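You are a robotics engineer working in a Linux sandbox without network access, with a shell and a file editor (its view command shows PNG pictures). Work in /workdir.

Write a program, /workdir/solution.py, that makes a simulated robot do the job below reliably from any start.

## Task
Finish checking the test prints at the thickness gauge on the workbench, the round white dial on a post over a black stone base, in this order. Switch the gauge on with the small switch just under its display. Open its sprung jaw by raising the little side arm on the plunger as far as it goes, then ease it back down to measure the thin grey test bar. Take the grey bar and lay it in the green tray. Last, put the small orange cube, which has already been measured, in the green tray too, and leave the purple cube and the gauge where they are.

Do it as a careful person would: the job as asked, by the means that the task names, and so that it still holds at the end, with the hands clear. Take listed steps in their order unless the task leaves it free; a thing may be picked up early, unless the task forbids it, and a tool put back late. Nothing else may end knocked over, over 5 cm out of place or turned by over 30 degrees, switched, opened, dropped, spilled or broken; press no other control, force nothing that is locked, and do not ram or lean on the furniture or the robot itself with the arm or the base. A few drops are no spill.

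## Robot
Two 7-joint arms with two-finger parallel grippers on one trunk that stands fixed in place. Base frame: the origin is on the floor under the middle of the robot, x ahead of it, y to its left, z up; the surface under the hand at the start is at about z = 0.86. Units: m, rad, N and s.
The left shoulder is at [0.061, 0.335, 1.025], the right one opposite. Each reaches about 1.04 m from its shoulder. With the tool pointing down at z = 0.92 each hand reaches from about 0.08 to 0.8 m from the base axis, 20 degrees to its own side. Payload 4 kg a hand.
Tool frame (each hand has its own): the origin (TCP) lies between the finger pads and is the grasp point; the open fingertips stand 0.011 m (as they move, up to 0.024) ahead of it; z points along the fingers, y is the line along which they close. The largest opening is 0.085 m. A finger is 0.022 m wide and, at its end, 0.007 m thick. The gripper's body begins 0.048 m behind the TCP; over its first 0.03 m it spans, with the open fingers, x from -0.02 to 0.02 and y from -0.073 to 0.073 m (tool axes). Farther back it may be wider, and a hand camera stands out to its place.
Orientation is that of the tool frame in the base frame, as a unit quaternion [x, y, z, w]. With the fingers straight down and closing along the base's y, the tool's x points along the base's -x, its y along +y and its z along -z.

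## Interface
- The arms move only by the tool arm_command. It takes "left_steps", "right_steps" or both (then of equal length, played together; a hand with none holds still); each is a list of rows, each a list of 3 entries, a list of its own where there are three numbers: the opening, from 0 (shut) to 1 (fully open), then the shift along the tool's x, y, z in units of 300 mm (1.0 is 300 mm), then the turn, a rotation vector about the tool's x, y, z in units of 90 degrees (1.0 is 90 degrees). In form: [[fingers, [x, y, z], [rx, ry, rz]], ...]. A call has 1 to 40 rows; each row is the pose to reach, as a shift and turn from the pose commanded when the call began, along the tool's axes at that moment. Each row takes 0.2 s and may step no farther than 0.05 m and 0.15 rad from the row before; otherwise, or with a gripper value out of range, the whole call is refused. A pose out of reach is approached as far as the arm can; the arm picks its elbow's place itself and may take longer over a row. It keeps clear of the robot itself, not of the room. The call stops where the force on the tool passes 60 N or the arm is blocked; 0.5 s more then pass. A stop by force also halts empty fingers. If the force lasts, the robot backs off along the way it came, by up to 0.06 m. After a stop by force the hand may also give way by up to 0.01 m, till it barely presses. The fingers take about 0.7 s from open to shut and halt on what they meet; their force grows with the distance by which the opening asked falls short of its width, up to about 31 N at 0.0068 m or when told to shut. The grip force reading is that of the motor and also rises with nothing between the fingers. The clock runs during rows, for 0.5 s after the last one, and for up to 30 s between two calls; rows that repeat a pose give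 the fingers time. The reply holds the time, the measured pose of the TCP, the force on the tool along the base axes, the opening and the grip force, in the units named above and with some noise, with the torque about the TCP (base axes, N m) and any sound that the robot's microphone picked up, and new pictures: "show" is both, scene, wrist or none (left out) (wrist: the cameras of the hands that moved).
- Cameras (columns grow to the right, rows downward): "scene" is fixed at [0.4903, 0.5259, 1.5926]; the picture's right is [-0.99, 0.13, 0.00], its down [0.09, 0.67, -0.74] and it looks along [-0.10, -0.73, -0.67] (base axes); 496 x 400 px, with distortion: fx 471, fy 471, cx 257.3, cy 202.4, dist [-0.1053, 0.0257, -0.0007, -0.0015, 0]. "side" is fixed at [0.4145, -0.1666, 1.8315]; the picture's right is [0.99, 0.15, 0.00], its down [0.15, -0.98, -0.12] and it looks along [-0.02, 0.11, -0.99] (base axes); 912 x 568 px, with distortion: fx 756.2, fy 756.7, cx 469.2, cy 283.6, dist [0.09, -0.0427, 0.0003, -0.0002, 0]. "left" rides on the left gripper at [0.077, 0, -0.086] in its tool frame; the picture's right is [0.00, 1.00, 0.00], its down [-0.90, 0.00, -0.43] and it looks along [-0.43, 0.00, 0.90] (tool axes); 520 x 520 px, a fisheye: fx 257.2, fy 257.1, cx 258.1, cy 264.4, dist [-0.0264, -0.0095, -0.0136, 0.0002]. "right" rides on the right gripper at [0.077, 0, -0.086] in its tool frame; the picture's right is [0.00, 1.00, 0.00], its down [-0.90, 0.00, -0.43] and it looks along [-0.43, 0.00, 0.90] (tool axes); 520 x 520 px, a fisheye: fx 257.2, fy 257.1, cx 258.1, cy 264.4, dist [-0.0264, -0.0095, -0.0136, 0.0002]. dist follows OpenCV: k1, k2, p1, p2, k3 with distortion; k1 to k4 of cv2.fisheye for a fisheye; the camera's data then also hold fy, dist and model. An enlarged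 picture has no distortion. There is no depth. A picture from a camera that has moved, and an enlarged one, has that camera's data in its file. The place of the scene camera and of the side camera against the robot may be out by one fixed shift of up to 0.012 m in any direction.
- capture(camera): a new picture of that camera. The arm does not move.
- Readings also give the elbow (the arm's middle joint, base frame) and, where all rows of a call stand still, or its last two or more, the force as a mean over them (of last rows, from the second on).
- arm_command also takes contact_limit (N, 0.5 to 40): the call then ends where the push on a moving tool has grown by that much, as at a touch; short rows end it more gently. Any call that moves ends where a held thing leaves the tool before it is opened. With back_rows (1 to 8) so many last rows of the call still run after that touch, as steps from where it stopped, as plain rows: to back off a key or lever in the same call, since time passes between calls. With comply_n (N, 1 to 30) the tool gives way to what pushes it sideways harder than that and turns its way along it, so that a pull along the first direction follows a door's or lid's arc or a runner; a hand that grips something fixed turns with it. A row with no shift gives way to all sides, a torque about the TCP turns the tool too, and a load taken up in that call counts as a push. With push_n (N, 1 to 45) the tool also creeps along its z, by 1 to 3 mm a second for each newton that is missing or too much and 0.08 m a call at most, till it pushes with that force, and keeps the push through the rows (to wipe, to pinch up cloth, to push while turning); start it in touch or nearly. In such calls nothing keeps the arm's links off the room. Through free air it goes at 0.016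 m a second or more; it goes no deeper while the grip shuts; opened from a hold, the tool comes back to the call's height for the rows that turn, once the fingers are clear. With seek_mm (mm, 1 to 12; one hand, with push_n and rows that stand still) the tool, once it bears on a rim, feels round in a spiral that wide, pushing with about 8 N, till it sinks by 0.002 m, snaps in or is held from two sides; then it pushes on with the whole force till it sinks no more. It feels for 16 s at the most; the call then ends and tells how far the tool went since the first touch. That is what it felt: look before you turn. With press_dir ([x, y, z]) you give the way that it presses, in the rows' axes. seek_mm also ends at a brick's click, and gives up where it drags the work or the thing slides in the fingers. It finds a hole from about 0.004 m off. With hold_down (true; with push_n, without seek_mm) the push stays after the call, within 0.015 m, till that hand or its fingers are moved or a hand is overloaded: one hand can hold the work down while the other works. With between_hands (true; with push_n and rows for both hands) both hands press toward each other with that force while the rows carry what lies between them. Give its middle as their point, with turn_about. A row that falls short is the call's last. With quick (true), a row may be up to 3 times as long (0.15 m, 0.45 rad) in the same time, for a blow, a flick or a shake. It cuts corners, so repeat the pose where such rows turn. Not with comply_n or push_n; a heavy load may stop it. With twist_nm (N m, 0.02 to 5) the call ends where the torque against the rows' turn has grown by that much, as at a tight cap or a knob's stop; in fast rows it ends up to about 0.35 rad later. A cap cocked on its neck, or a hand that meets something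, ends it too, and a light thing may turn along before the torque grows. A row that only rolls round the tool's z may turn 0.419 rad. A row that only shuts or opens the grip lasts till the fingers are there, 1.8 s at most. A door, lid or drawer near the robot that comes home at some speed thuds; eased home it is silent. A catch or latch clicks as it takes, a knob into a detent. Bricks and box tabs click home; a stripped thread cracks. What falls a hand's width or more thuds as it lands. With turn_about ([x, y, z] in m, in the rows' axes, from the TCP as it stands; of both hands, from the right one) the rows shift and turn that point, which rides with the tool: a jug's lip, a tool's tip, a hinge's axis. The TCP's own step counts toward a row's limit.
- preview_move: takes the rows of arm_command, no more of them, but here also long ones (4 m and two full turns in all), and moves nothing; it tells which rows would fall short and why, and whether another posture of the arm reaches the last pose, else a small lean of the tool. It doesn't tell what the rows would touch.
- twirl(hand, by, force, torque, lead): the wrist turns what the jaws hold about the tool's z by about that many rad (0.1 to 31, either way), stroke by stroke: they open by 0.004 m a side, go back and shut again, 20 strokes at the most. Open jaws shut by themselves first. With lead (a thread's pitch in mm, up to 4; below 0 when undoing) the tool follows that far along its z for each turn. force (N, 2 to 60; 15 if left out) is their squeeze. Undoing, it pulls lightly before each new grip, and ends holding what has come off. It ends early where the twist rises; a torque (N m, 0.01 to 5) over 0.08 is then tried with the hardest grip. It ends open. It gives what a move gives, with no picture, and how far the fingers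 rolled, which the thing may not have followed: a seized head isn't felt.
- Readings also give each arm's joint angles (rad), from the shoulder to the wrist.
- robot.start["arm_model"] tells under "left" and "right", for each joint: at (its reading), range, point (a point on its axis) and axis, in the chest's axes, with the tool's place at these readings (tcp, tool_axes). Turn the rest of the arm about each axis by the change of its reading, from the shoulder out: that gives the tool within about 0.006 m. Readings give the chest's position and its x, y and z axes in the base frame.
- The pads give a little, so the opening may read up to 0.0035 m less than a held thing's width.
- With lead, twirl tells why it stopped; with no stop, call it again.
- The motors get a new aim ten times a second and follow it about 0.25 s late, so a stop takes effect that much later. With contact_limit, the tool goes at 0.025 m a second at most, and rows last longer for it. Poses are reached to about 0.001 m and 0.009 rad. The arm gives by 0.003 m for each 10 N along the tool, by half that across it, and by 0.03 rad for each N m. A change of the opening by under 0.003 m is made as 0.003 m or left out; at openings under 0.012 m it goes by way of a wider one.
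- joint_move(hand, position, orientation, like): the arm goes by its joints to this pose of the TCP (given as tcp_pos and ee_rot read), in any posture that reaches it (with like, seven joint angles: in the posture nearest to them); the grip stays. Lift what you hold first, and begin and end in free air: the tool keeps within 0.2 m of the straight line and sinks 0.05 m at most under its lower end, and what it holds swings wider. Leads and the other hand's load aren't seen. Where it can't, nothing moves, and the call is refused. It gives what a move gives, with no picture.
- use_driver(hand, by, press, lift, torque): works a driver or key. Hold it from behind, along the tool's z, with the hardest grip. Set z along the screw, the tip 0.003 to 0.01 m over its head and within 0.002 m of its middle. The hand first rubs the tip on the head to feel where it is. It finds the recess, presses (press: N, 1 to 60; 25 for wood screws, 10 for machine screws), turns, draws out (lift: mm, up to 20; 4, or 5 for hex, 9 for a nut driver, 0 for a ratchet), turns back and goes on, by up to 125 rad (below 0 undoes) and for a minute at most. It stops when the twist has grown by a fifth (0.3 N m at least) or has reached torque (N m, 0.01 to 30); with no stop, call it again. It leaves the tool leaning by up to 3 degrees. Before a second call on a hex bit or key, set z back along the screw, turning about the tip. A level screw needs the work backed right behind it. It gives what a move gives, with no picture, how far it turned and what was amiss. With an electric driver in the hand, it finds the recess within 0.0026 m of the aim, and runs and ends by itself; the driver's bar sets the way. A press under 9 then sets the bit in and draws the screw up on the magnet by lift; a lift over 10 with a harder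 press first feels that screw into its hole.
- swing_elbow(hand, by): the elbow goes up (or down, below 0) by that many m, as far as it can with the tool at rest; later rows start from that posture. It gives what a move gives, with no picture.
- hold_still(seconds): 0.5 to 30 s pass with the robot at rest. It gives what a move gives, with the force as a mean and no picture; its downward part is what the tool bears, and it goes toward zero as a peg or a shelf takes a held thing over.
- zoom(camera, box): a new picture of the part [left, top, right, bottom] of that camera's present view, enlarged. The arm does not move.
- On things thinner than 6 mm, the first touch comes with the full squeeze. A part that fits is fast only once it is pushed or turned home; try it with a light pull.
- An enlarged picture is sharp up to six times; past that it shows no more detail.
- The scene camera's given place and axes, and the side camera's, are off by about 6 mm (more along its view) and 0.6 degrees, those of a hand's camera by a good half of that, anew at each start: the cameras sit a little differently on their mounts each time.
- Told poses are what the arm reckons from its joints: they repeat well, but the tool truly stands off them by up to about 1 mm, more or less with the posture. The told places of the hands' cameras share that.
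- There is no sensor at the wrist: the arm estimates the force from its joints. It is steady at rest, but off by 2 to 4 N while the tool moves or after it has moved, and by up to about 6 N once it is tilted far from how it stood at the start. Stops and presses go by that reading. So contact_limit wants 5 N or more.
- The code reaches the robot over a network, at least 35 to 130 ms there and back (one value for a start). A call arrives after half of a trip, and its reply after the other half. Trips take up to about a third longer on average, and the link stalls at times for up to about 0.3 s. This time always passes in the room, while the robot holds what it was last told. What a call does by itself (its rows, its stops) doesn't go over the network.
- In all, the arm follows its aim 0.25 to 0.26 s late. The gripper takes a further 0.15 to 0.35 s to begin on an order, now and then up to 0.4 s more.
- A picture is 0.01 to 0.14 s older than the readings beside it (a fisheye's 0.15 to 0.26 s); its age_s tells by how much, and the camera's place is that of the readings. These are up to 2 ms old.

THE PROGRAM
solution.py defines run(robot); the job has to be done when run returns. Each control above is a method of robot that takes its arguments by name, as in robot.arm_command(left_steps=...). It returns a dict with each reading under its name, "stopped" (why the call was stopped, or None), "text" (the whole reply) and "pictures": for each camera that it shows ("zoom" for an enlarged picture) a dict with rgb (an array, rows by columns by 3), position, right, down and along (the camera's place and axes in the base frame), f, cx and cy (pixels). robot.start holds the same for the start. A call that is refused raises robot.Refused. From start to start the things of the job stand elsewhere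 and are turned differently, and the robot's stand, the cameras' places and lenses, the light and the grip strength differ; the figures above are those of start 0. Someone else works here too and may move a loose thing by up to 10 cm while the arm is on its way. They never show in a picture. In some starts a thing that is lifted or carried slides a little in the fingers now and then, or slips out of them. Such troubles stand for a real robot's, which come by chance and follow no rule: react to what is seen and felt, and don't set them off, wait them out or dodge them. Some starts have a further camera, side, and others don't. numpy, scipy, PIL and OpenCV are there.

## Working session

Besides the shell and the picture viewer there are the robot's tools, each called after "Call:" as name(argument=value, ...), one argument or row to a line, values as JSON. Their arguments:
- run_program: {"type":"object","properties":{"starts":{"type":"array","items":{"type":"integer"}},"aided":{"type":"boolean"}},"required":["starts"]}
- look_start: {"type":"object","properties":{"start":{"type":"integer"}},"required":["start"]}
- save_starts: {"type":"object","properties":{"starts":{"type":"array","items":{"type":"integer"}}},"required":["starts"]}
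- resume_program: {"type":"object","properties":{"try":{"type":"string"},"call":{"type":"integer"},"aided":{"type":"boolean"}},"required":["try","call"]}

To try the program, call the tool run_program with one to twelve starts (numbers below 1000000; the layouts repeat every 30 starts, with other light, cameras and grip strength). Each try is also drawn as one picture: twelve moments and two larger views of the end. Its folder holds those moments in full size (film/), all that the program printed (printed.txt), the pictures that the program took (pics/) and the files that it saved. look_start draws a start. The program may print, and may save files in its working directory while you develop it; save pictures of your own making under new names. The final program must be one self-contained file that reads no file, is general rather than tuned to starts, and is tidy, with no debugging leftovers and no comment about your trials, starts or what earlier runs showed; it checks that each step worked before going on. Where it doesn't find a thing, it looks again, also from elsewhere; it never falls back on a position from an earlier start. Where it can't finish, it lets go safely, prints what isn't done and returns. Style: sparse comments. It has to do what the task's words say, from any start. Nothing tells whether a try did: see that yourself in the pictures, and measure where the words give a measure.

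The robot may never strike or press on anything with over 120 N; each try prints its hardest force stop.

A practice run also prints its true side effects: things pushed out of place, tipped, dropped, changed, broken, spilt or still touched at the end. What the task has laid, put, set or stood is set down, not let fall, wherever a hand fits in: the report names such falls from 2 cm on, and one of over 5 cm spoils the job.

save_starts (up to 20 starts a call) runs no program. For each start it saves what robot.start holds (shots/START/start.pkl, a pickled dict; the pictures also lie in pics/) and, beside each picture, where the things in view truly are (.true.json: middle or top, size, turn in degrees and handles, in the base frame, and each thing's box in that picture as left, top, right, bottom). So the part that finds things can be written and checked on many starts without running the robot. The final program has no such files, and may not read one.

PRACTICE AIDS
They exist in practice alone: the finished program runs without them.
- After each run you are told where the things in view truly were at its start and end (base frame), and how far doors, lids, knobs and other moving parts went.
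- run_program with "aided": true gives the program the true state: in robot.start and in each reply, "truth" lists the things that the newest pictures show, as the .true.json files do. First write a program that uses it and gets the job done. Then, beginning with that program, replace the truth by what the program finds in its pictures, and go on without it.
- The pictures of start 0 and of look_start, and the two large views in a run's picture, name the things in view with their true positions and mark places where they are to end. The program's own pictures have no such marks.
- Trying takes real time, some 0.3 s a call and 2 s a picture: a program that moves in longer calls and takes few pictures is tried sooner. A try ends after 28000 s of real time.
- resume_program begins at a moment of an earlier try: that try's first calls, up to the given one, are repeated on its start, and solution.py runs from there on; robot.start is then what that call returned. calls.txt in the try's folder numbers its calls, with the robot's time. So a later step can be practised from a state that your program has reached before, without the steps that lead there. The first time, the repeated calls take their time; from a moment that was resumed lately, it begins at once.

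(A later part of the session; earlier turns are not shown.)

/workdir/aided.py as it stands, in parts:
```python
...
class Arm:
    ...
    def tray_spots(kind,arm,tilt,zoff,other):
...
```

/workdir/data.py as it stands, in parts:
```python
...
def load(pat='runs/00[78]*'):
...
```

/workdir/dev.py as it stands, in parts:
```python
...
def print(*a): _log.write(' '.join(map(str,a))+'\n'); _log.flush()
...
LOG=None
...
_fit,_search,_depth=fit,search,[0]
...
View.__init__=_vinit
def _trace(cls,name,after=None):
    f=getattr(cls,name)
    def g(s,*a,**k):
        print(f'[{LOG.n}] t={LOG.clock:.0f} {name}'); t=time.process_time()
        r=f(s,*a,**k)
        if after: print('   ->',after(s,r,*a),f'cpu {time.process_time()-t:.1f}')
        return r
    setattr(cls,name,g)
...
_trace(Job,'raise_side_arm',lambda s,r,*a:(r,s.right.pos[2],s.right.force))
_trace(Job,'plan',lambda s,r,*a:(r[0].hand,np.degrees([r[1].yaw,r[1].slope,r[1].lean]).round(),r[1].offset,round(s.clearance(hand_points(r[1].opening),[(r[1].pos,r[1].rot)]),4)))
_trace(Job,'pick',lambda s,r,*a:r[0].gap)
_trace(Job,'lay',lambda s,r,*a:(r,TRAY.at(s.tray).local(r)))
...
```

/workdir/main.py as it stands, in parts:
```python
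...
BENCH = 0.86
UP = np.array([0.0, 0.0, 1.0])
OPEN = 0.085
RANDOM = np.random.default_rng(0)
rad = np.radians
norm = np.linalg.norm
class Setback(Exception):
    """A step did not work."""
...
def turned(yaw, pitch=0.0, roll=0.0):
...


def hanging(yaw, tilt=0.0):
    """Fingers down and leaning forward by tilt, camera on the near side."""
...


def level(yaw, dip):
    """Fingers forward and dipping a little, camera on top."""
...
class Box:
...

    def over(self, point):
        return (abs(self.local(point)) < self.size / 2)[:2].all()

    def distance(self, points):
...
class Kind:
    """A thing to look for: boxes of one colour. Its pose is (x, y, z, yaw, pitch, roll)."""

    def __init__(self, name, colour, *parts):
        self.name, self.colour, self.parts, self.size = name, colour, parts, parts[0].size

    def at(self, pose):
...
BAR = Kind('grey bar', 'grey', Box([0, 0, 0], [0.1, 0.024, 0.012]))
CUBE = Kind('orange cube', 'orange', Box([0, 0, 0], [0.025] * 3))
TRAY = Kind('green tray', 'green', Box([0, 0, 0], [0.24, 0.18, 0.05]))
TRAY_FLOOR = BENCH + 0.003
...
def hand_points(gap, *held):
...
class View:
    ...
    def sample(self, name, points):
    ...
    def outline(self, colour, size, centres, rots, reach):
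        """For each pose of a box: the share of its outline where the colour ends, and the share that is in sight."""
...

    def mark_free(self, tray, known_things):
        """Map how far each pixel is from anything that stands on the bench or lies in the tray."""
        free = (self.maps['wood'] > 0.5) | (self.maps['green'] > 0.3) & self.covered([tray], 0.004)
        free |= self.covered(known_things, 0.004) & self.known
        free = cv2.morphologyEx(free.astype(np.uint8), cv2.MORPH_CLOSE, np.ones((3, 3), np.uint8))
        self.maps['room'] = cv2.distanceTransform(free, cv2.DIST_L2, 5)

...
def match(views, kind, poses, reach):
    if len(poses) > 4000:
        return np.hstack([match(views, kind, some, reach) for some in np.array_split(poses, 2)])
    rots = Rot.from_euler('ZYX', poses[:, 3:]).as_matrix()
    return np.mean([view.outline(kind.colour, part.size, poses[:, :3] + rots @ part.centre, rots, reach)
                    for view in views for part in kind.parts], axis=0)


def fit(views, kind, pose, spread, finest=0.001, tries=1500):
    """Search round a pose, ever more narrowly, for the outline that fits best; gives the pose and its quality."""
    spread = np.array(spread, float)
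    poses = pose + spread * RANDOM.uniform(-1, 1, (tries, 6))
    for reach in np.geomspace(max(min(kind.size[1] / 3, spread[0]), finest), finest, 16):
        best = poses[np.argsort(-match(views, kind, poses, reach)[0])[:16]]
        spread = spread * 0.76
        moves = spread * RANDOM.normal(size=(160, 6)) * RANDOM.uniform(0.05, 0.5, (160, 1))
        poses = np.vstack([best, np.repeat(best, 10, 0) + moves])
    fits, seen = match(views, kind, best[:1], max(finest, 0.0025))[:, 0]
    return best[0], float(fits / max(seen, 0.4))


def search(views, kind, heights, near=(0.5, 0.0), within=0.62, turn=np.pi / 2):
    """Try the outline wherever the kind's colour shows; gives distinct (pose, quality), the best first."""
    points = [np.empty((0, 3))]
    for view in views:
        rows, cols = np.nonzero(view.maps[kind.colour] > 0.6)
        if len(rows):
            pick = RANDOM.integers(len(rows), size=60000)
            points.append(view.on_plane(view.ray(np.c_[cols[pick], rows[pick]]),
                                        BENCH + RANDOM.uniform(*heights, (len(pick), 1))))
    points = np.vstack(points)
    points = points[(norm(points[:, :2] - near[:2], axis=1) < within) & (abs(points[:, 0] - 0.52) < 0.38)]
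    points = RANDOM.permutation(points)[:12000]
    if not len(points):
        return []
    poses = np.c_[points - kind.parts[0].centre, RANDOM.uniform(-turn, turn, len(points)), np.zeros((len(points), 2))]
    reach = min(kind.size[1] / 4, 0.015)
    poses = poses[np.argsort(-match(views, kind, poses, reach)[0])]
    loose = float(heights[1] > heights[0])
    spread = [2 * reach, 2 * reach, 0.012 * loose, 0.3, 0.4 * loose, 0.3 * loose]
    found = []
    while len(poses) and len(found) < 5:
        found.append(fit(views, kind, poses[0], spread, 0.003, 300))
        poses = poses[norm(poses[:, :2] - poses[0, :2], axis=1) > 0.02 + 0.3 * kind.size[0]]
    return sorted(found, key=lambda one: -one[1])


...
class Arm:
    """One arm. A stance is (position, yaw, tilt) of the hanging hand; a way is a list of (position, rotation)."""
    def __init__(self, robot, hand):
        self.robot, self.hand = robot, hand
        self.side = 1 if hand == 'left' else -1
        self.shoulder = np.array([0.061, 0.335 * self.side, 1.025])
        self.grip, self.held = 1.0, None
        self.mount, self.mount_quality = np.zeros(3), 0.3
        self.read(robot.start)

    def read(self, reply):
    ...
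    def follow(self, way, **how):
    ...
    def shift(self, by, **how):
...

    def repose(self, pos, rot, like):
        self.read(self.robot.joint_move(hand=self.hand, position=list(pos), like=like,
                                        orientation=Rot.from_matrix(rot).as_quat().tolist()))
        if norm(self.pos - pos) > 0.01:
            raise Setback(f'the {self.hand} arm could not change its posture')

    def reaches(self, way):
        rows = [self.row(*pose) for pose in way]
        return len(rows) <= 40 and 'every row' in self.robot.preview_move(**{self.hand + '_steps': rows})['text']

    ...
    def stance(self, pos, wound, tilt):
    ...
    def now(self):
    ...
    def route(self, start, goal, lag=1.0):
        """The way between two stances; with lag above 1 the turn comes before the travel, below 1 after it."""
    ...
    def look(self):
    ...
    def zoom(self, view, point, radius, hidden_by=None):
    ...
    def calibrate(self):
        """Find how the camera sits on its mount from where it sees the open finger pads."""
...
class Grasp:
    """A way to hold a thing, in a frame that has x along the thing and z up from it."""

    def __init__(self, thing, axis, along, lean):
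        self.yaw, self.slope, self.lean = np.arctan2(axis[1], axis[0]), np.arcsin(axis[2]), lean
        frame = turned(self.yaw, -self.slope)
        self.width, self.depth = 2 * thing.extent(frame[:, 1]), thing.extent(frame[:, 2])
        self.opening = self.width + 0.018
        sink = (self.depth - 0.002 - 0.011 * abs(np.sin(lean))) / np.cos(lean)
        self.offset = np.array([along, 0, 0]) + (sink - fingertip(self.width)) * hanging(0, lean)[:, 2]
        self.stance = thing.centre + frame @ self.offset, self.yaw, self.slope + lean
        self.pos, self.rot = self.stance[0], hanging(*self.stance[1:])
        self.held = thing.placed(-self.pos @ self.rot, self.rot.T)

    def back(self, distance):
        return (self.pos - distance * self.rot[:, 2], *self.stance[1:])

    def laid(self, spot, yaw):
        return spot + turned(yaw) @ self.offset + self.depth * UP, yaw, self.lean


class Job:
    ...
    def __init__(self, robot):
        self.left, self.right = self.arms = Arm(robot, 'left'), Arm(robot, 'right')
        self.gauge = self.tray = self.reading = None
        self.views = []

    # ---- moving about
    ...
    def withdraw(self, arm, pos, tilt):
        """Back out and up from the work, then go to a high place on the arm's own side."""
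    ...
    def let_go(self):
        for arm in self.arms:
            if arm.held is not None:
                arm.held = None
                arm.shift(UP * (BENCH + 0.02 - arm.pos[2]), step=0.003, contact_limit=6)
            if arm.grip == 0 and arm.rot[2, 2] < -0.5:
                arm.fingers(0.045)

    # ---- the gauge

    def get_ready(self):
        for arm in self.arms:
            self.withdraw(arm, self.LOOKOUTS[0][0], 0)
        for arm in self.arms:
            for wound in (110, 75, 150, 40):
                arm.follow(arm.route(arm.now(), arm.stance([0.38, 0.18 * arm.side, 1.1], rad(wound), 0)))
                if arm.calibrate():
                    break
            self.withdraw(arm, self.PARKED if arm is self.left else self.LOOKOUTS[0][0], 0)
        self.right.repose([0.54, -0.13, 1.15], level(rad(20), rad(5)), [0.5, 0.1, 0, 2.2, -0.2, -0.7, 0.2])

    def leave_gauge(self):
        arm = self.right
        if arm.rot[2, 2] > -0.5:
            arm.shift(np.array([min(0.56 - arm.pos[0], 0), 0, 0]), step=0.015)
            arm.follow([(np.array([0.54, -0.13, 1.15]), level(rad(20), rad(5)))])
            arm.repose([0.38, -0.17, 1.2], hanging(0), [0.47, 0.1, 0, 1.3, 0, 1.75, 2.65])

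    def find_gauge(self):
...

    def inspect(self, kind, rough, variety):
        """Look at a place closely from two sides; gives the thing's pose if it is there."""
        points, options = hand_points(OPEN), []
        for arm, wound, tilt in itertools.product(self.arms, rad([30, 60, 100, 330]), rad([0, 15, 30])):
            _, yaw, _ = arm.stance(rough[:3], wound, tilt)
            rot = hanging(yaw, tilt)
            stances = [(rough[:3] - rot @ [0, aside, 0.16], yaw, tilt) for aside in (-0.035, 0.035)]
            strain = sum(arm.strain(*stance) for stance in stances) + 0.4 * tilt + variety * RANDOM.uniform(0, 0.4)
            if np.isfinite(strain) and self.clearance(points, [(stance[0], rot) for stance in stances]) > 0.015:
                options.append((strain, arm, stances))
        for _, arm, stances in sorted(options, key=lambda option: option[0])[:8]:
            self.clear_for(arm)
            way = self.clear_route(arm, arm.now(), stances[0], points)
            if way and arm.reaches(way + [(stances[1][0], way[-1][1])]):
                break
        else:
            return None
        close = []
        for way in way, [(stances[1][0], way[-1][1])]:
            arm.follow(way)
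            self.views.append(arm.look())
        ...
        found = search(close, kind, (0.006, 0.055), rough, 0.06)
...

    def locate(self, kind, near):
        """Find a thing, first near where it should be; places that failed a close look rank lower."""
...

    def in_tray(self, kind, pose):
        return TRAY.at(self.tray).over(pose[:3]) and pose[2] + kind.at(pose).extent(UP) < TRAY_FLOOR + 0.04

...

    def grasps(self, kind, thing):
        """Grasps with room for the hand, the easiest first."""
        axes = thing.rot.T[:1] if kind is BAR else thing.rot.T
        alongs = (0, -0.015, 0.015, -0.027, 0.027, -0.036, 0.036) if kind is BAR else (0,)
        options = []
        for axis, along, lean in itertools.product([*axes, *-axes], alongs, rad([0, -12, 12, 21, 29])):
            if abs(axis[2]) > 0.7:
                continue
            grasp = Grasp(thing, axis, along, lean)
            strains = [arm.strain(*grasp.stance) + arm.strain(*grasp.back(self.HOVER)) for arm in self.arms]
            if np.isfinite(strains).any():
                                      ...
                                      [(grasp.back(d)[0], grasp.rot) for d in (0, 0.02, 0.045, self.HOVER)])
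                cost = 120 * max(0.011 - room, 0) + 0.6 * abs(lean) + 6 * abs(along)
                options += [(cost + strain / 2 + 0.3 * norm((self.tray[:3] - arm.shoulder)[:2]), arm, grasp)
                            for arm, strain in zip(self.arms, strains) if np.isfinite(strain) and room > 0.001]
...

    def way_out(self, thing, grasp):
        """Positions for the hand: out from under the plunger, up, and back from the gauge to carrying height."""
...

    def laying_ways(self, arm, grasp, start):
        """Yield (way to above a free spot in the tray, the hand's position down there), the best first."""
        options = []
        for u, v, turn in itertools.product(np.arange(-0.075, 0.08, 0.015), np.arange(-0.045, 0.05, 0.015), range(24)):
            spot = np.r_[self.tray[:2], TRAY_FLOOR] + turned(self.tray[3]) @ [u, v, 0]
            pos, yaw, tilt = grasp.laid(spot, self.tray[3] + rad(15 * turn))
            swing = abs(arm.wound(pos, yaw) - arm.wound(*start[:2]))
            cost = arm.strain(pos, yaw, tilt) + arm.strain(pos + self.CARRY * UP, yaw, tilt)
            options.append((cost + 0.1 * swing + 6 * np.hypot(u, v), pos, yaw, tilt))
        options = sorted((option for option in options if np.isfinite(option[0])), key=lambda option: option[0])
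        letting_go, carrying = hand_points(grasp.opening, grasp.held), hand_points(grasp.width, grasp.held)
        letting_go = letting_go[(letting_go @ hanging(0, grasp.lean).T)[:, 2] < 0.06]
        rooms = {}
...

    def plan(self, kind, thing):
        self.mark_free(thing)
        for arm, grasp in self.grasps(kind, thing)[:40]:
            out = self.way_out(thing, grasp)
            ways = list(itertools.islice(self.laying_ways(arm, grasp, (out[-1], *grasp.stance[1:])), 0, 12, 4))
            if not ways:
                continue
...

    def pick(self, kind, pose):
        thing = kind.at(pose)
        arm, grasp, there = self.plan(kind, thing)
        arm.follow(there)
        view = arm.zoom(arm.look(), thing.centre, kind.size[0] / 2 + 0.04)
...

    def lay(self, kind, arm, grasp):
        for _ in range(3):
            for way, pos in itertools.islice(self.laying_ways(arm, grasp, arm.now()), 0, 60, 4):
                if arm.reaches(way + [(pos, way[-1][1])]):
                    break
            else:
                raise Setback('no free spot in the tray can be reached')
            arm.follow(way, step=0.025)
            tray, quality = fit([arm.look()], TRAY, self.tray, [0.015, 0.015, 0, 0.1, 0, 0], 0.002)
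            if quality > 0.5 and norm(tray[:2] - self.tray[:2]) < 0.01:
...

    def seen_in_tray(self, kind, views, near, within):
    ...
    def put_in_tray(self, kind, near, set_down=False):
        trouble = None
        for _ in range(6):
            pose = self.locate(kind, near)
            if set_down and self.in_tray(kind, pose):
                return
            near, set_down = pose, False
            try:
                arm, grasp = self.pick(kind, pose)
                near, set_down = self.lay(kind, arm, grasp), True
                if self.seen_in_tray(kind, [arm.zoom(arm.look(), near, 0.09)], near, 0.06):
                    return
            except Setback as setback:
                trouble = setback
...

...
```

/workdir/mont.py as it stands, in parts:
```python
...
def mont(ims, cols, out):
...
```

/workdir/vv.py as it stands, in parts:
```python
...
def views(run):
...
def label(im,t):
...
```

View /tmp/m.png

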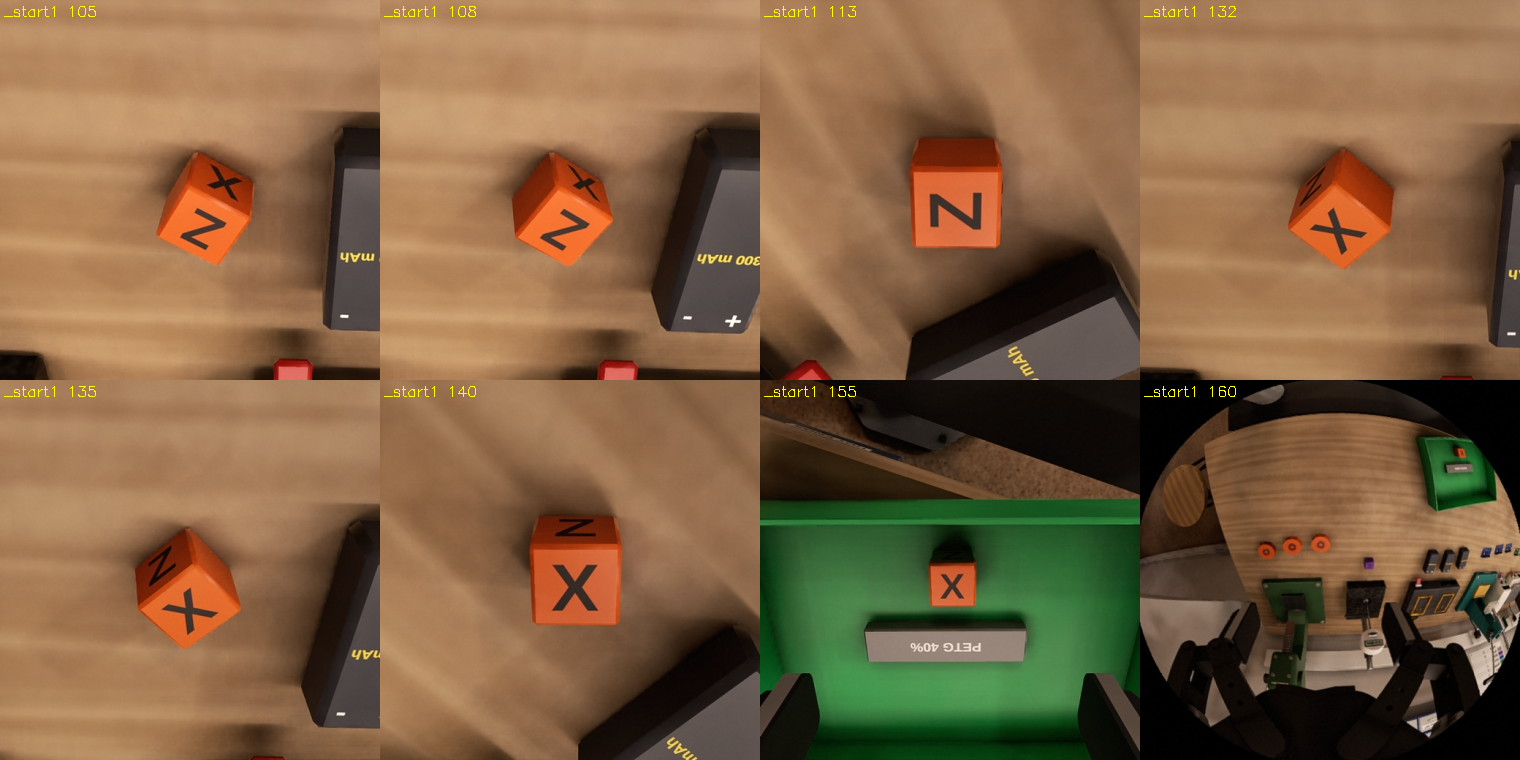

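```bash
cd /workdir && cat > /tmp/a.py <<'E'
import sys; sys.path.insert(0,'/workdir')
from vv import *
np.set_printoptions(precision=3,suppress=True,linewidth=200)
def face(view,cube,normal):
    sight=view.eye-cube.centre
    if normal@sight<0.2*norm(sight)+0.0125: return None
    u,v=sorted(cube.rot.T,key=lambda a:abs(a@normal))[:2]
    v=np.cross(normal,u)
    a,b=np.meshgrid(*[np.linspace(-0.0125,0.0125,26)]*2)
    return view.sample('light',cube.centre+0.0125*normal+a[...,None]*u+b[...,None]*v)
def like(p,t):
    p=np.nan_to_num(p,nan=np.nanmean(p))
    return max(cv2.matchTemplate(p,np.ascontiguousarray(np.rot90(t[4:-4,4:-4],k)),cv2.TM_CCOEFF_NORMED).max() for k in range(4)), p[5:-5,5:-5].std()
V={v.n:v for v in views('010_start1')}
T=None; ims=[]
for n in (105,108,113,132,135,140,155):
    v=V[n]; K=v.K['orange']; p=np.r_[K['centre'],rad(K['yaw']),0,0]
    p,q=fit([v],CUBE,p,[0.008,0.008,0.001,0.8,0,0]); c=CUBE.at(p)
    for nn in sorted([*c.rot.T,*-c.rot.T],key=lambda n:-n[2]):
        f=face(v,c,nn)
        if f is None: continue
        if T is None: T=f
        s=like(f,T); print(n,round(q,2),nn,np.round(s,2), round(nn@(v.eye-c.centre)/norm(v.eye-c.centre),2))
        ims.append(label(cv2.resize(np.dstack([np.clip((f-f.mean())*120+128,0,255).astype(np.uint8)]*3),(130,130)),f'{n} {s[0]:.2f}'))
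mont(ims,9,'/tmp/m.png')
E
python3 /tmp/a.py
```

```text
105 1.0 [0. 0. 1.] [1.   0.35] 0.83
105 1.0 [-0.865  0.502 -0.   ] [0.55 0.42] 0.52
108 1.0 [0. 0. 1.] [0.97 0.33] 0.83
108 1.0 [-0.515 -0.857  0.   ] [0.29 0.04] 0.41
108 1.0 [-0.857  0.515 -0.   ] [0.57 0.38] 0.37
113 1.0 [0. 0. 1.] [0.96 0.39] 0.91
113 1.0 [-0.503 -0.864  0.   ] [0.32 0.03] 0.41
132 1.0 [0. 0. 1.] [0.58 0.36] 0.83
132 1.0 [-0.721  0.692  0.   ] [0.29 0.08] 0.48
132 1.0 [-0.692 -0.721  0.   ] [0.93 0.32] 0.29
135 0.96 [0. 0. 1.] [0.56 0.34] 0.83
135 0.96 [-0.712  0.702  0.   ] [0.32 0.06] 0.27
135 0.96 [-0.702 -0.712  0.   ] [0.93 0.45] 0.48
140 0.98 [0. 0. 1.] [0.58 0.39] 0.91
140 0.98 [-0.697 -0.717  0.   ] [0.93 0.46] 0.41
155 0.65 [0. 0. 1.] [0.37 0.31] 0.92
155 0.65 [-0.949 -0.315  0.   ] [0.2  0.18] 0.39
```

View /tmp/m.png

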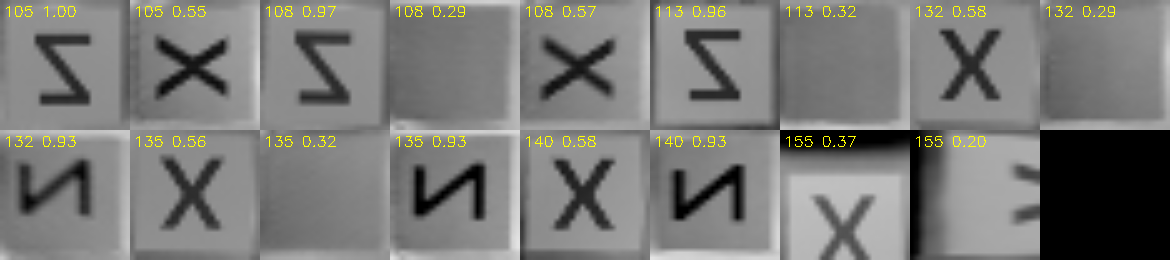

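```bash
cd /workdir && python3 -c "
import pickle
for r in ('009_start0','010_start9','010_start24'): print(r,[n for n,p,*_ in pickle.load(open(f'runs/{r}/views.pkl','rb'))][-6:])" && grep -h "search orange" runs/009_start0/log.txt runs/010_start9/log.txt runs/010_start24/log.txt
```

```text
009_start0 [103, 111, 117, 118, 122, 123]
010_start9 [107, 115, 121, 122, 126, 127]
010_start24 [133, 141, 148, 149, 153, 154]
  [90] search orange cube [0.66, 0.43, 0.39, 0.35, 0.26] err [-1.7  0.8  0.5] [-11.2   0.    0. ]
  [98] search orange cube [0.99, 0.85, 0.62] err [-3.9 -1.8  2.8] [-1.3 -4.   2.5]
  [118] search orange cube [0.98] err [  4.2  -0.7 -14.3] [3.9 2.8 7. ]
  [123] search orange cube [0.66] err [-0.7 -0.5 -8.4] [3.  6.8 6.1]
  [94] search orange cube [0.86, 0.45, 0.43, 0.4, 0.4] err [-3.  -2.5  0.5] [-3.9  0.   0. ]
  [102] search orange cube [0.99, 0.76, 0.65, 0.57] err [-0.4 -0.3 -0.6] [-1.2  1.1  4.7]
  [122] search orange cube [0.99] err [ -6.8  -7.  -16.5] [ -2.6   9.4 -12.5]
  [127] search orange cube [0.59] err [ 1.7 -3.2 -5. ] [  0.6   1.  -15.8]
  [120] search orange cube [0.82, 0.46, 0.39, 0.38, 0.37] err [-2.9 -1.1  0.5] [9.4 0.  0. ]
  [128] search orange cube [0.99, 0.73, 0.54] err [-0.9  0.1  1.5] [-0.8  1.9 -4.6]
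  [149] search orange cube [1.0] err [  1.3  -4.  -13.1] [-4.3  3.2 -5.2]
  [154] search orange cube [0.6, 0.45] err [-0.1 -1.8  0.6] [  0.2 -13.1   7.3]
```

```bash
cd /workdir && python3 vv.py 380 4 009_start0:118,118/orange 010_start9:122,122/orange 010_start24:149,149/orange 010_start1:155,155/orange && cat > /tmp/a.py <<'E'
import sys; sys.path.insert(0,'/workdir')
from vv import *
np.set_printoptions(precision=2,suppress=True,linewidth=200)
v={v.n:v for v in views('010_start1')}[155]
rgb=cv2.GaussianBlur(v.rgb.astype(np.float32),(0,0),0.7)+6
tone=np.log(np.dstack([rgb[...,0]/rgb[...,1],rgb[...,2]/rgb[...,1],rgb.mean(2)]))-v.wood
for r in range(215,262,3): print(r,v.rgb[r,262],tone[r,262])
E
python3 /tmp/a.py
```

```text
215 [ 4 16  3] [-1.06 -0.49 -2.16]
218 [ 4 13  2] [-0.94 -0.44 -2.3 ]
221 [ 2 10  2] [-0.88 -0.3  -2.38]
224 [5 8 3] [-0.61 -0.13 -2.44]
227 [5 7 2] [-0.48 -0.09 -2.48]
230 [1 3 0] [-0.61 -0.12 -2.71]
233 [2 6 2] [-0.69 -0.08 -2.54]
236 [1 5 0] [-0.7  -0.2  -2.59]
239 [3 7 1] [-0.66 -0.18 -2.45]
242 [12 16  8] [-0.53 -0.13 -2.1 ]
245 [7 8 0] [-0.35 -0.33 -2.31]
248 [22 14  1] [ 0.08 -0.61 -1.88]
251 [102  43  17] [ 0.53 -0.51 -0.82]
254 [166  71  33] [ 0.51 -0.3  -0.27]
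257 [203  89  47] [ 0.48 -0.22 -0.05]
260 [206  91  48] [ 0.47 -0.22 -0.02]
```

View /tmp/m.png

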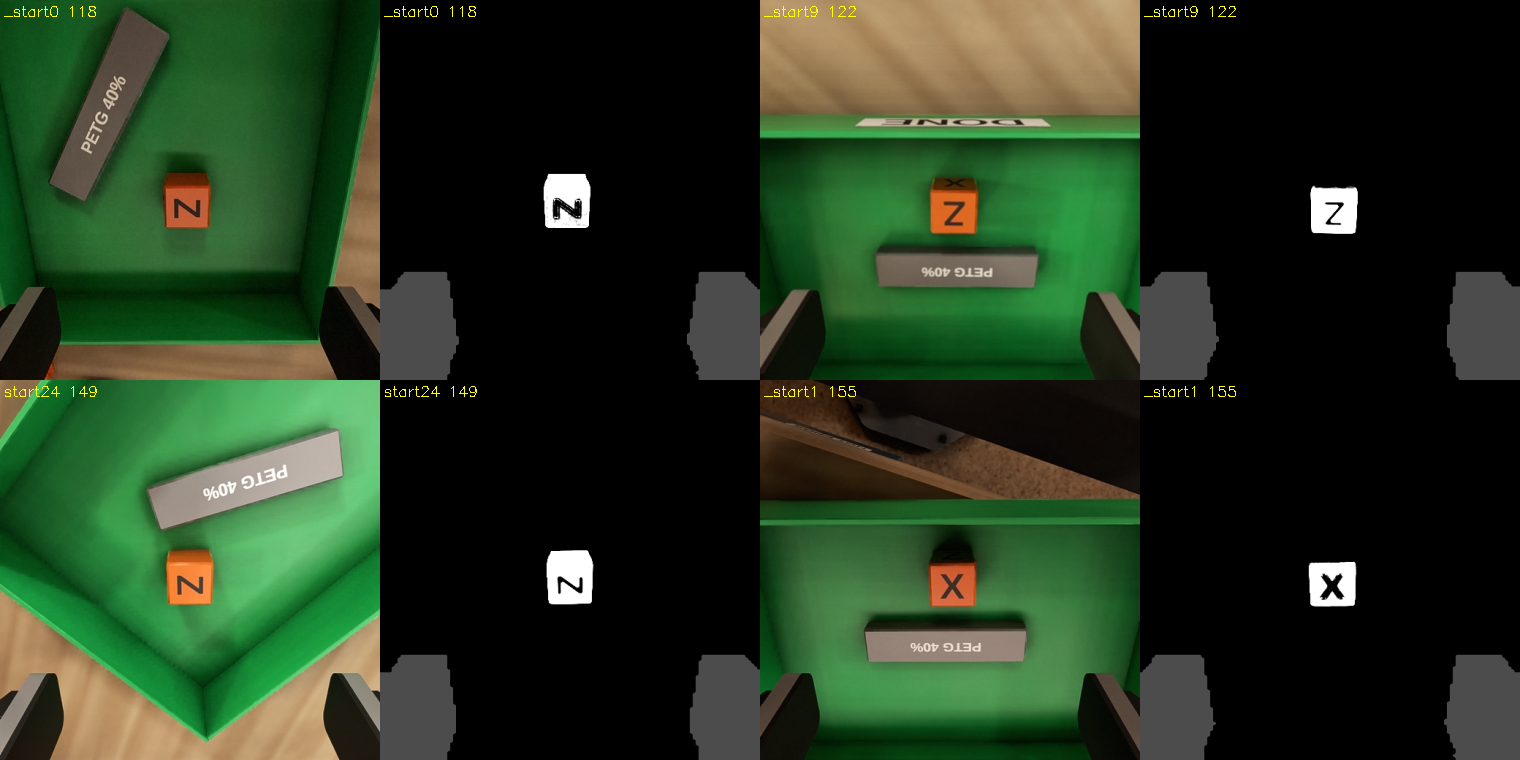

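```bash
cd /workdir && cp main.py main_v1.py && cat > /tmp/a.py <<'E'
import sys; sys.path.insert(0,'/workdir')
from vv import *
np.set_printoptions(precision=1,suppress=True,linewidth=200)
C2=Kind('c2','orange',Box([0,0,0],[0.025]*3),Box([0,0,0.0125],[0.025,0.025,0.0001]))
def err(p,K): 
    d=p[:3]-K['centre']; return d*1000, np.round((np.degrees(p[3])-K['yaw']+45)%90-45,1)
for run,sur,clo,tray,fin in (('009_start0',(89,90),(95,98),118,(122,123)),('010_start9',(93,94),(99,102),122,(126,127)),('010_start24',(119,120),(125,128),149,(153,154)),('010_start1',(99,100),(105,108),155,(159,160))):
    V={v.n:v for v in views(run)}
    for kind in CUBE,C2:
        K=V[sur[1]].K['orange']
        f=search([V[n] for n in sur],kind,(0.0125,)*2); print(run,kind.name,'survey',[round(q,2) for _,q in f],*err(f[0][0],K))
        cl=[V[n] for n in clo]; f=search(cl,kind,(0.006,0.055),f[0][0],0.06)
        free,q=fit(cl,kind,f[0][0],[0.014,0.014,0.014,0.3,0.35,0.5]); flat,q2=fit(cl,kind,np.r_[free[:4],0,0],[0.01,0.01,0.01,0.8,0,0])
        print('    close',round(q,2),*err(free,K),np.degrees(free[4:]),round(q2,2),*err(flat,K))
        K=V[fin[1]].K['orange']
        p,q=fit([V[tray]],kind,np.r_[K['centre'],rad(K['yaw']),0,0],[0.015,0.015,0.001,0.3,0,0]); print('    tray',round(q,2),*err(p,K))
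        f=search([V[n] for n in fin],kind,(0.009,0.016),np.array(K['centre']),0.15); print('    final',[round(q,2) for _,q in f],*err(f[0][0],K))
E
python3 /tmp/a.py
```

```text
009_start0 orange cube survey [0.66, 0.43, 0.37, 0.34, 0.27] [-1.7  0.9  0.5] -10.9
    close 0.97 [-2.5 -2.1 -0.2] 0.3 [-2.9  1.4] 0.95 [-2.4 -1.9 -0.5] -1.0
    tray 0.87 [-1.2 -1.6 -0.8] -0.0
    final [0.65, 0.39] [-1.3 -1.1 -5.6] 1.8
009_start0 c2 survey [0.55, 0.37, 0.34, 0.33, 0.26] [-1.9  0.5  0.5] -3.4
    close 0.73 [-5.1 -2.2  3.4] -0.3 [-4.4 -5.7] 0.78 [-2.2 -2.  -0.7] 0.1
    tray 0.81 [-2.  -1.7 -0.8] -0.2
    final [0.64, 0.34] [ 2.9 -5.4 -9.3] -7.8
010_start9 orange cube survey [0.86, 0.45, 0.42, 0.4, 0.4] [-2.9 -2.6  0.5] -4.4
    close 0.99 [-0.5 -0.5 -1.6] -0.8 [ 0.3 -0.3] 0.99 [-0.8 -0.4 -1.1] -1.2
    tray 0.64 [-4.7 -5.5 -0.6] -1.8
    final [0.54] [-0.1 -2.  -1.1] 1.7
010_start9 c2 survey [0.68, 0.38, 0.37, 0.31, 0.29] [-2.9 -3.2  0.5] 0.0
    close 0.78 [-0.9 -0.5 -1.2] -1.4 [-0.3 -0.8] 0.78 [-0.8 -0.5 -1.3] -1.6
    tray 0.8 [ 1.  -0.4  0.5] -1.5
    final [0.62] [ 2.2 -4.1 -8.3] -0.9
010_start24 orange cube survey [0.82, 0.46, 0.39, 0.38, 0.38] [-2.9 -1.   0.5] 9.2
    close 0.99 [-1.3  0.3  1.6] -0.8 [-1.  -0.1] 0.99 [-0.9  0.2  0.2] -0.6
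    tray 0.89 [-0.3  0.7 -1. ] 0.4
    final [0.6, 0.59] [ 0.2 -1.6 -0.1] 0.7
010_start24 c2 survey [0.65, 0.39, 0.33, 0.32, 0.3] [-3.1 -1.2  0.5] 9.3
    close 0.75 [-0.9  1.2  3.2] 2.2 [-0.7 10.9] 0.84 [-1.1  0.2  0.8] -0.8
    tray 0.8 [-0.9  2.3  0.2] -0.2
    final [0.66, 0.52] [-0.2 -1.7  0.8] -2.2
010_start1 orange cube survey [0.76, 0.4, 0.4, 0.36, 0.34] [-1.4 -0.5  0.5] -1.1
    close 0.99 [ 2.   0.3 -1.8] 1.4 [0.6 2.3] 0.99 [ 1.5  0.2 -1.1] 0.6
    tray 0.65 [ 7.9  2.5 -0.2] 0.6
    final [0.73] [-1.  -0.9 -8.5] -1.7
010_start1 c2 survey [0.6, 0.38, 0.31, 0.29, 0.26] [-1.2  0.1  0.5] -5.4
    close 0.78 [ 1.2  0.2 -0.4] 0.6 [-3.5  0.7] 0.78 [ 1.5  0.2 -1. ] 0.7
    tray 0.82 [ 0.2 -0.1 -0.2] 0.0
    final [0.76] [ -1.2  -0.9 -11.9] -2.1
```

```bash
cd /workdir && cat > /tmp/ed.py <<'E'
s=open('main.py').read()
def rep(a,b,n=1):
    global s
    assert s.count(a)==n,(s.count(a),a)
    s=s.replace(a,b)

rep('''    def __init__(self, name, colour, *parts):
        self.name, self.colour, self.parts, self.size = name, colour, parts, parts[0].size
''','''    def __init__(self, name, colour, *parts, combine=np.mean):
        self.name, self.colour, self.parts, self.size, self.combine = name, colour, parts, parts[0].size, combine
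''')
rep('''CUBE = Kind('orange cube', 'orange', Box([0, 0, 0], [0.025] * 3))
''','''# In deep shade only the cube's top shows its colour.
CUBE = Kind('orange cube', 'orange', Box([0, 0, 0], [0.025] * 3), Box([0, 0, 0.0125], [0.025, 0.025, 0.0001]),
            combine=np.max)
''')
rep('''    return np.mean([view.outline(kind.colour, part.size, poses[:, :3] + rots @ part.centre, rots, reach)
                    for view in views for part in kind.parts], axis=0)
''','''    return kind.combine([np.mean([view.outline(kind.colour, part.size, poses[:, :3] + rots @ part.centre, rots, reach)
                                  for view in views], axis=0) for part in kind.parts], axis=0)
''')
rep('''max(finest, 0.0025))[:, 0]''','''max(finest, 0.0025, kind.size[1] / 30))[:, 0]''')
rep('''    def mark_free(self, tray, known_things):
        """Map''','''    def face(self, cube, towards):
        """A straightened picture of the cube's face on that side, or None if it is out of sight."""
        normal, across, _ = sorted(cube.normals(), key=lambda one: -one @ towards)[:3]
        sight = self.eye - cube.centre - normal * cube.size[0] / 2
        if normal @ sight > 0.2 * norm(sight):
            u, v = np.meshgrid(*[np.linspace(-1, 1, 26)] * 2)
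            points = normal + u[..., None] * across + v[..., None] * np.cross(normal, across)
            return np.nan_to_num(self.sample('light', cube.centre + points * cube.size[0] / 2))

    def mark_free(self, tray, known_things):
        """Map''')
rep('''    def over(self, point):''','''    def normals(self):
        return [*self.rot.T, *-self.rot.T]

    def over(self, point):''')
rep('''def search(views, kind,''','''def alike(face, mark):
    return max(cv2.matchTemplate(face, np.rot90(mark[4:-4, 4:-4], k).copy(), cv2.TM_CCOEFF_NORMED).max()
               for k in range(4)) > 0.75


def search(views, kind,''')

# posture changes
rep('''    def repose(self, pos, rot, like):
        self.read(self.robot.joint_move(hand=self.hand, position=list(pos), like=like,
                                        orientation=Rot.from_matrix(rot).as_quat().tolist()))
        if norm(self.pos - pos) > 0.01:
            raise Setback(f'the {self.hand} arm could not change its posture')
''','''    def repose(self, pos, rot, like):
        """Go to a pose by the joints; tells whether there was a way."""
        try:
            self.read(self.robot.joint_move(hand=self.hand, position=pos.tolist(), like=like,
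                                            orientation=Rot.from_matrix(rot).as_quat().tolist()))
        except self.robot.Refused:
            return False
        return norm(self.pos - pos) < 0.01
''')
rep('''        self.right.repose([0.54, -0.13, 1.15], level(rad(20), rad(5)), [0.5, 0.1, 0, 2.2, -0.2, -0.7, 0.2])

    def leave_gauge(self):
        arm = self.right
        if arm.rot[2, 2] > -0.5:
            arm.shift(np.array([min(0.56 - arm.pos[0], 0), 0, 0]), step=0.015)
            arm.follow([(np.array([0.54, -0.13, 1.15]), level(rad(20), rad(5)))])
            arm.repose([0.38, -0.17, 1.2], hanging(0), [0.47, 0.1, 0, 1.3, 0, 1.75, 2.65])
''','''        self.flip_wrist(to_level=True)

    def flip_wrist(self, to_level):
        """Bring the right hand from hanging to level, or back."""
        arm = self.right
        for tilt, dip in (20, 10), (32, 20), (10, 25):
            down = np.array([0.38, -0.17, 1.2]), hanging(0, rad(tilt)), [0.5, 0, 0, 1.5, 0.2, 1.5, 2.5]
            ahead = np.array([0.54, -0.13, 1.15]), level(rad(20), rad(dip)), [0.5, 0.1, 0, 2.2, -0.2, -0.7, 0.2]
            start, goal = (down, ahead) if to_level else (ahead, down)
            arm.follow([start[:2]])
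            arm.repose(*start)
            if arm.repose(*goal):
                return
        raise Setback('the right arm could not change its posture')

    def leave_gauge(self):
        arm = self.right
        if arm.rot[2, 2] > -0.5:
            arm.shift(np.array([min(0.56 - arm.pos[0], 0), 0, 0]), step=0.015)
            self.flip_wrist(to_level=False)
''')
rep('''        for arm in self.arms:
            self.withdraw(arm, self.LOOKOUTS[0][0], 0)
        for arm in self.arms:
            for wound in (110, 75, 150, 40):
                arm.follow(arm.route(arm.now(), arm.stance([0.38, 0.18 * arm.side, 1.1], rad(wound), 0)))
                if arm.calibrate():
                    break
            self.withdraw(arm, self.PARKED if arm is self.left else self.LOOKOUTS[0][0], 0)
''','''        for arm in self.arms:
            self.withdraw(arm, self.LOOKOUTS[0][0], 0)
        for arm, y in (self.left, 0.18), (self.right, -0.02):
            for wound in (110, 75, 140, 40):
                arm.follow(arm.route(arm.now(), arm.stance([0.38, y, 1.1], rad(wound), 0)))
                if arm.calibrate():
                    break
            self.withdraw(arm, self.PARKED if arm is self.left else self.LOOKOUTS[0][0], 0)
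''')
rep("np.zeros(3), 0.3\n","np.zeros(3), 0.42\n")

# grasps that turn the thing over
rep('''    """A way to hold a thing, in a frame that has x along the thing and z up from it."""

    def __init__(self, thing, axis, along, lean):
        self.yaw, self.slope, self.lean = np.arctan2(axis[1], axis[0]), np.arcsin(axis[2]), lean
''','''    """A way to hold a thing, in a frame that has x along the thing and z up from it.

    With a tumble it is laid down with its x raised by that angle, so that it settles on another face.
    """

    def __init__(self, thing, axis, along, lean, tumble):
        self.yaw, self.slope = np.arctan2(axis[1], axis[0]), np.arcsin(axis[2])
        self.lean, self.tumble = lean, tumble
''')
rep('''        return spot + turned(yaw) @ self.offset + self.depth * UP, yaw, self.lean
''','''        height = self.depth * (np.cos(self.tumble) + abs(np.sin(self.tumble)))
        return spot + turned(yaw, -self.tumble) @ self.offset + height * UP, yaw, self.lean + self.tumble
''')
rep('''        self.gauge = self.tray = self.reading = None
        self.views = []
''','''        self.gauge = self.tray = self.reading = self.top_mark = None
        self.views, self.close_views = [], []
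''')
rep('''    def inspect(self, kind, rough, variety):
        """Look at a place closely from two sides; gives the thing's pose if it is there."""
        points, options = hand_points(OPEN), []
        for arm, wound, tilt in itertools.product(self.arms, rad([30, 60, 100, 330]), rad([0, 15, 30])):
            _, yaw, _ = arm.stance(rough[:3], wound, tilt)
            rot = hanging(yaw, tilt)
            stances = [(rough[:3] - rot @ [0, aside, 0.16], yaw, tilt) for aside in (-0.035, 0.035)]
            strain = sum(arm.strain(*stance) for stance in stances) + 0.4 * tilt + variety * RANDOM.uniform(0, 0.4)
''','''    def inspect(self, kind, rough, variety, side=np.zeros(3)):
        """Look at a place closely from two points, if wanted from one side; gives the thing's pose if it is there."""
        points, options = hand_points(OPEN), []
        for arm, wound, tilt in itertools.product(self.arms, rad(range(30, 331, 30)), rad([0, 15, 30])):
            _, yaw, _ = arm.stance(rough[:3], wound, tilt)
            rot = hanging(yaw, tilt)
            stances = [(rough[:3] - rot @ [0, aside, 0.16], yaw, tilt) for aside in (-0.035, 0.035)]
            strain = (sum(arm.strain(*stance) for stance in stances) + 0.4 * tilt + variety * RANDOM.uniform(0, 0.4)
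                      + 3 * side @ turned(yaw)[:, 0])
''')
rep('''        close = []
        for way in way,''','''        close = self.close_views = []
        for way in way,''')
rep('''    def in_tray(self, kind, pose):''','''    def cube_faces(self, pose, towards):
        cubes = [CUBE.at(fit([view], CUBE, pose, [0.005, 0.005, 0.002, 0.1, 0, 0])[0]) for view in self.close_views]
        faces = [view.face(cube, towards) for view, cube in zip(self.close_views, cubes)]
        return [face for face in faces if face is not None]

    def lost_top(self, pose):
        """Nothing if the cube has the face up that it had at first, else the sides where that face may be."""
        if self.top_mark is None:
            self.top_mark = np.mean(self.cube_faces(pose, UP), axis=0)
        if any(alike(face, self.top_mark) for face in self.cube_faces(pose, UP)):
            return []
        unseen = sides = sorted(CUBE.at(pose).normals(), key=lambda normal: abs(normal[2]))[:4]
        for k in range(3):
            if k and unseen:
                side = sum(unseen[:2]) + 0.1 * unseen[0]
                self.inspect(CUBE, pose, 0, side / norm(side))
            faces = [(normal, self.cube_faces(pose, normal)) for normal in unseen]
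            for normal, pictures in faces:
                if any(alike(face, self.top_mark) for face in pictures):
                    return [normal]
            unseen = [normal for normal, pictures in faces if not pictures]
        return unseen or sides

    def in_tray(self, kind, pose):''')
rep('''    def grasps(self, kind, thing):
        """Grasps with room for the hand, the easiest first."""
        axes = thing.rot.T[:1] if kind is BAR else thing.rot.T
        alongs = (0, -0.015, 0.015, -0.027, 0.027, -0.036, 0.036) if kind is BAR else (0,)
        options = []
        for axis, along, lean in itertools.product([*axes, *-axes], alongs, rad([0, -12, 12, 21, 29])):
            if abs(axis[2]) > 0.7:
                continue
            grasp = Grasp(thing, axis, along, lean)
            strains''','''    def grasps(self, kind, thing, to_raise):
        """Grasps with room for the hand, the easiest first; those that turn a wanted side up come before all."""
        axes = [axis for axis in thing.normals()[::3 if kind is BAR else 1] if abs(axis[2]) < 0.7]
        alongs = (0, -0.015, 0.015, -0.027, 0.027, -0.036, 0.036) if kind is BAR else (0,)
        grasps = [Grasp(thing, *way, 0) for way in itertools.product(axes, alongs, rad([0, -12, 12, 21, 29]))]
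        grasps += [Grasp(thing, sign * side, 0, -sign * lean, sign * rad(60))
                   for side, sign, lean in itertools.product(to_raise, (1, -1), rad([15, 22, 29, 36, 43]))]
        options = []
        for grasp in grasps:
            strains''')
rep('''                cost = 120 * max(0.011 - room, 0) + 0.6 * abs(lean) + 6 * abs(along)
''','''                cost = (120 * max(0.011 - room, 0) + 0.6 * abs(grasp.lean + grasp.tumble / 2) + 6 * abs(grasp.along)
                        - 3 * abs(grasp.tumble))
''')
rep("self.lean, self.tumble = lean, tumble","self.along, self.lean, self.tumble = along, lean, tumble")
rep('''    def laying_ways(self, arm, grasp, start):
        """Yield (way to above a free spot in the tray, the hand's position down there), the best first."""
        options = []
        for u, v, turn in itertools.product(np.arange(-0.075, 0.08, 0.015), np.arange(-0.045, 0.05, 0.015), range(24)):
            spot = np.r_[self.tray[:2], TRAY_FLOOR] + turned(self.tray[3]) @ [u, v, 0]
            pos, yaw, tilt''','''    def tray_spots(self):
        """Places to lay a thing, each with its cost."""
        return [(np.r_[self.tray[:2], TRAY_FLOOR] + turned(self.tray[3]) @ [u, v, 0], 6 * np.hypot(abs(u) - 0.03, v))
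                for u in np.arange(-0.075, 0.08, 0.015) for v in np.arange(-0.045, 0.05, 0.015)]

    def bench_spots(self):
        spots = [np.array([x, y, BENCH]) for x in np.arange(0.32, 0.58, 0.04) for y in np.arange(-0.24, 0.25, 0.04)]
        tray = TRAY.at(self.tray)
        costs = [2 * abs(spot[0] - 0.44) + abs(spot[1]) + 4 * max(0.14 - tray.distance(spot), 0) for spot in spots]
        return [(spot, cost) for spot, cost in zip(spots, costs) if not tray.over(spot)]

    def laying_ways(self, arm, grasp, start, spots):
        """Yield (way to above a free spot, the hand's position down there), the best first."""
        options = []
        for (spot, spot_cost), turn in itertools.product(spots(), range(24)):
            pos, yaw, tilt''')
rep("cost + 0.1 * swing + 6 * np.hypot(u, v), pos","cost + 0.1 * swing + spot_cost, pos")
rep("hanging(0, grasp.lean).T)[:, 2] < 0.06]","hanging(0, grasp.lean + grasp.tumble).T)[:, 2] < 0.06]")
rep('''    def plan(self, kind, thing):
        self.mark_free(thing)
        for arm, grasp in self.grasps(kind, thing)[:40]:
            out = self.way_out(thing, grasp)
            ways = list(itertools.islice(self.laying_ways(arm, grasp, (out[-1], *grasp.stance[1:])), 0, 12, 4))
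''','''    def plan(self, kind, thing, to_raise, spots):
        self.mark_free(thing)
        for arm, grasp in self.grasps(kind, thing, to_raise)[:40]:
            out = self.way_out(thing, grasp)
            ways = list(itertools.islice(self.laying_ways(arm, grasp, (out[-1], *grasp.stance[1:]), spots), 0, 12, 4))
''')
rep('''    def pick(self, kind, pose):
        thing = kind.at(pose)
        arm, grasp, there = self.plan(kind, thing)
''','''    def pick(self, kind, pose, to_raise, spots):
        thing = kind.at(pose)
        arm, grasp, there = self.plan(kind, thing, to_raise, spots)
''')
rep('''    def lay(self, kind, arm, grasp):
        for _ in range(3):
            for way, pos in itertools.islice(self.laying_ways(arm, grasp, arm.now()), 0, 60, 4):
                if arm.reaches(way + [(pos, way[-1][1])]):
                    break
            else:
                raise Setback('no free spot in the tray can be reached')
            arm.follow(way, step=0.025)
''','''    def lay(self, arm, grasp, spots):
        for _ in range(3):
            for way, pos in itertools.islice(self.laying_ways(arm, grasp, arm.now(), spots), 0, 60, 4):
                if arm.reaches(way + [(pos, way[-1][1])]):
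                    break
            else:
                raise Setback('no free spot can be reached')
            arm.follow(way, step=0.025)
            if spots == self.bench_spots:
                break
''')
rep('''        for _ in range(6):
            pose = self.locate(kind, near)
            if set_down and self.in_tray(kind, pose):
                return
            near, set_down = pose, False
            try:
                arm, grasp = self.pick(kind, pose)
                near, set_down = self.lay(kind, arm, grasp), True
                if self.seen_in_tray(kind, [arm.zoom(arm.look(), near, 0.09)], near, 0.06):
                    return
''','''        """Take a thing to the tray; a cube that has tipped over is first set upright on the open bench."""
        for attempt in range(9):
            pose = self.locate(kind, near)
            to_raise = self.lost_top(pose) if kind is CUBE and attempt < 6 else []
            if set_down and self.in_tray(kind, pose) and not to_raise:
                return
            near, set_down, spots = pose, False, self.bench_spots if to_raise else self.tray_spots
            try:
                near, set_down = self.lay(*self.pick(kind, pose, to_raise, spots), spots), True
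                arm = self.lower_arm()
                if not to_raise and self.seen_in_tray(kind, [arm.zoom(arm.look(), near, 0.09)], near, 0.06):
                    return
''')
rep('''        trouble = None
        """Take a thing to the tray; a cube that has tipped over is first set upright on the open bench."""
''','''        """Take a thing to the tray; a cube that has tipped over is first set upright on the open bench."""
        trouble = None
''')
rep('''                near, set_down = self.lay(*self.pick(kind, pose, to_raise, spots), spots), True
                arm = self.lower_arm()
''','''                arm, grasp = self.pick(kind, pose, to_raise, spots)
                near, set_down = self.lay(arm, grasp, spots), True
''')
open('main.py','w').write(s)
d=open('dev.py').read()
d=d.replace("np.degrees([r[1].yaw,r[1].slope,r[1].lean]).round()","np.degrees([r[1].yaw,r[1].slope,r[1].lean,r[1].tumble]).round()")
d=d.replace("_trace(Job,'pick'","_trace(Job,'lost_top',lambda s,r,*a:r)\n_trace(Job,'pick'")
d=d.replace("def _trace(cls","""_cf=Job.cube_faces
def _cube_faces(s,pose,t):
    _depth[0]+=1; r=_cf(s,pose,t); _depth[0]-=1
    if r and s.top_mark is not None: print('    face',np.round(t,2),[round(float(max(cv2.matchTemplate(f,np.rot90(s.top_mark[4:-4,4:-4],k).copy(),cv2.TM_CCOEFF_NORMED).max() for k in range(4))),2) for f in r])
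    return r
Job.cube_faces=_cube_faces
_rp=Arm.repose
def _repose(s,*a):
    r=_rp(s,*a); print(f'   [{LOG.n}] repose',r); return r
Arm.repose=_repose
def _trace(cls""")
open('dev.py','w').write(d)
E
python3 /tmp/ed.py && cat main.py dev.py > solution.py && python3 -c "import main" && sed -n '/def grasps/,/def way_out/p' main.py
```

```text
    def grasps(self, kind, thing, to_raise):
        """Grasps with room for the hand, the easiest first; those that turn a wanted side up come before all."""
        axes = [axis for axis in thing.normals()[::3 if kind is BAR else 1] if abs(axis[2]) < 0.7]
        alongs = (0, -0.015, 0.015, -0.027, 0.027, -0.036, 0.036) if kind is BAR else (0,)
        grasps = [Grasp(thing, *way, 0) for way in itertools.product(axes, alongs, rad([0, -12, 12, 21, 29]))]
        grasps += [Grasp(thing, sign * side, 0, -sign * lean, sign * rad(60))
                   for side, sign, lean in itertools.product(to_raise, (1, -1), rad([15, 22, 29, 36, 43]))]
        options = []
        for grasp in grasps:
            strains = [arm.strain(*grasp.stance) + arm.strain(*grasp.back(self.HOVER)) for arm in self.arms]
            if np.isfinite(strains).any():
                room = self.clearance(hand_points(grasp.opening),
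                                      [(grasp.back(d)[0], grasp.rot) for d in (0, 0.02, 0.045, self.HOVER)])
                cost = (120 * max(0.011 - room, 0) + 0.6 * abs(grasp.lean + grasp.tumble / 2) + 6 * abs(grasp.along)
                        - 3 * abs(grasp.tumble))
                options += [(cost + strain / 2 + 0.3 * norm((self.tray[:3] - arm.shoulder)[:2]), arm, grasp)
                            for arm, strain in zip(self.arms, strains) if np.isfinite(strain) and room > 0.001]
        return [option[1:] for option in sorted(options, key=lambda option: option[0])]

    def way_out(self, thing, grasp):
```

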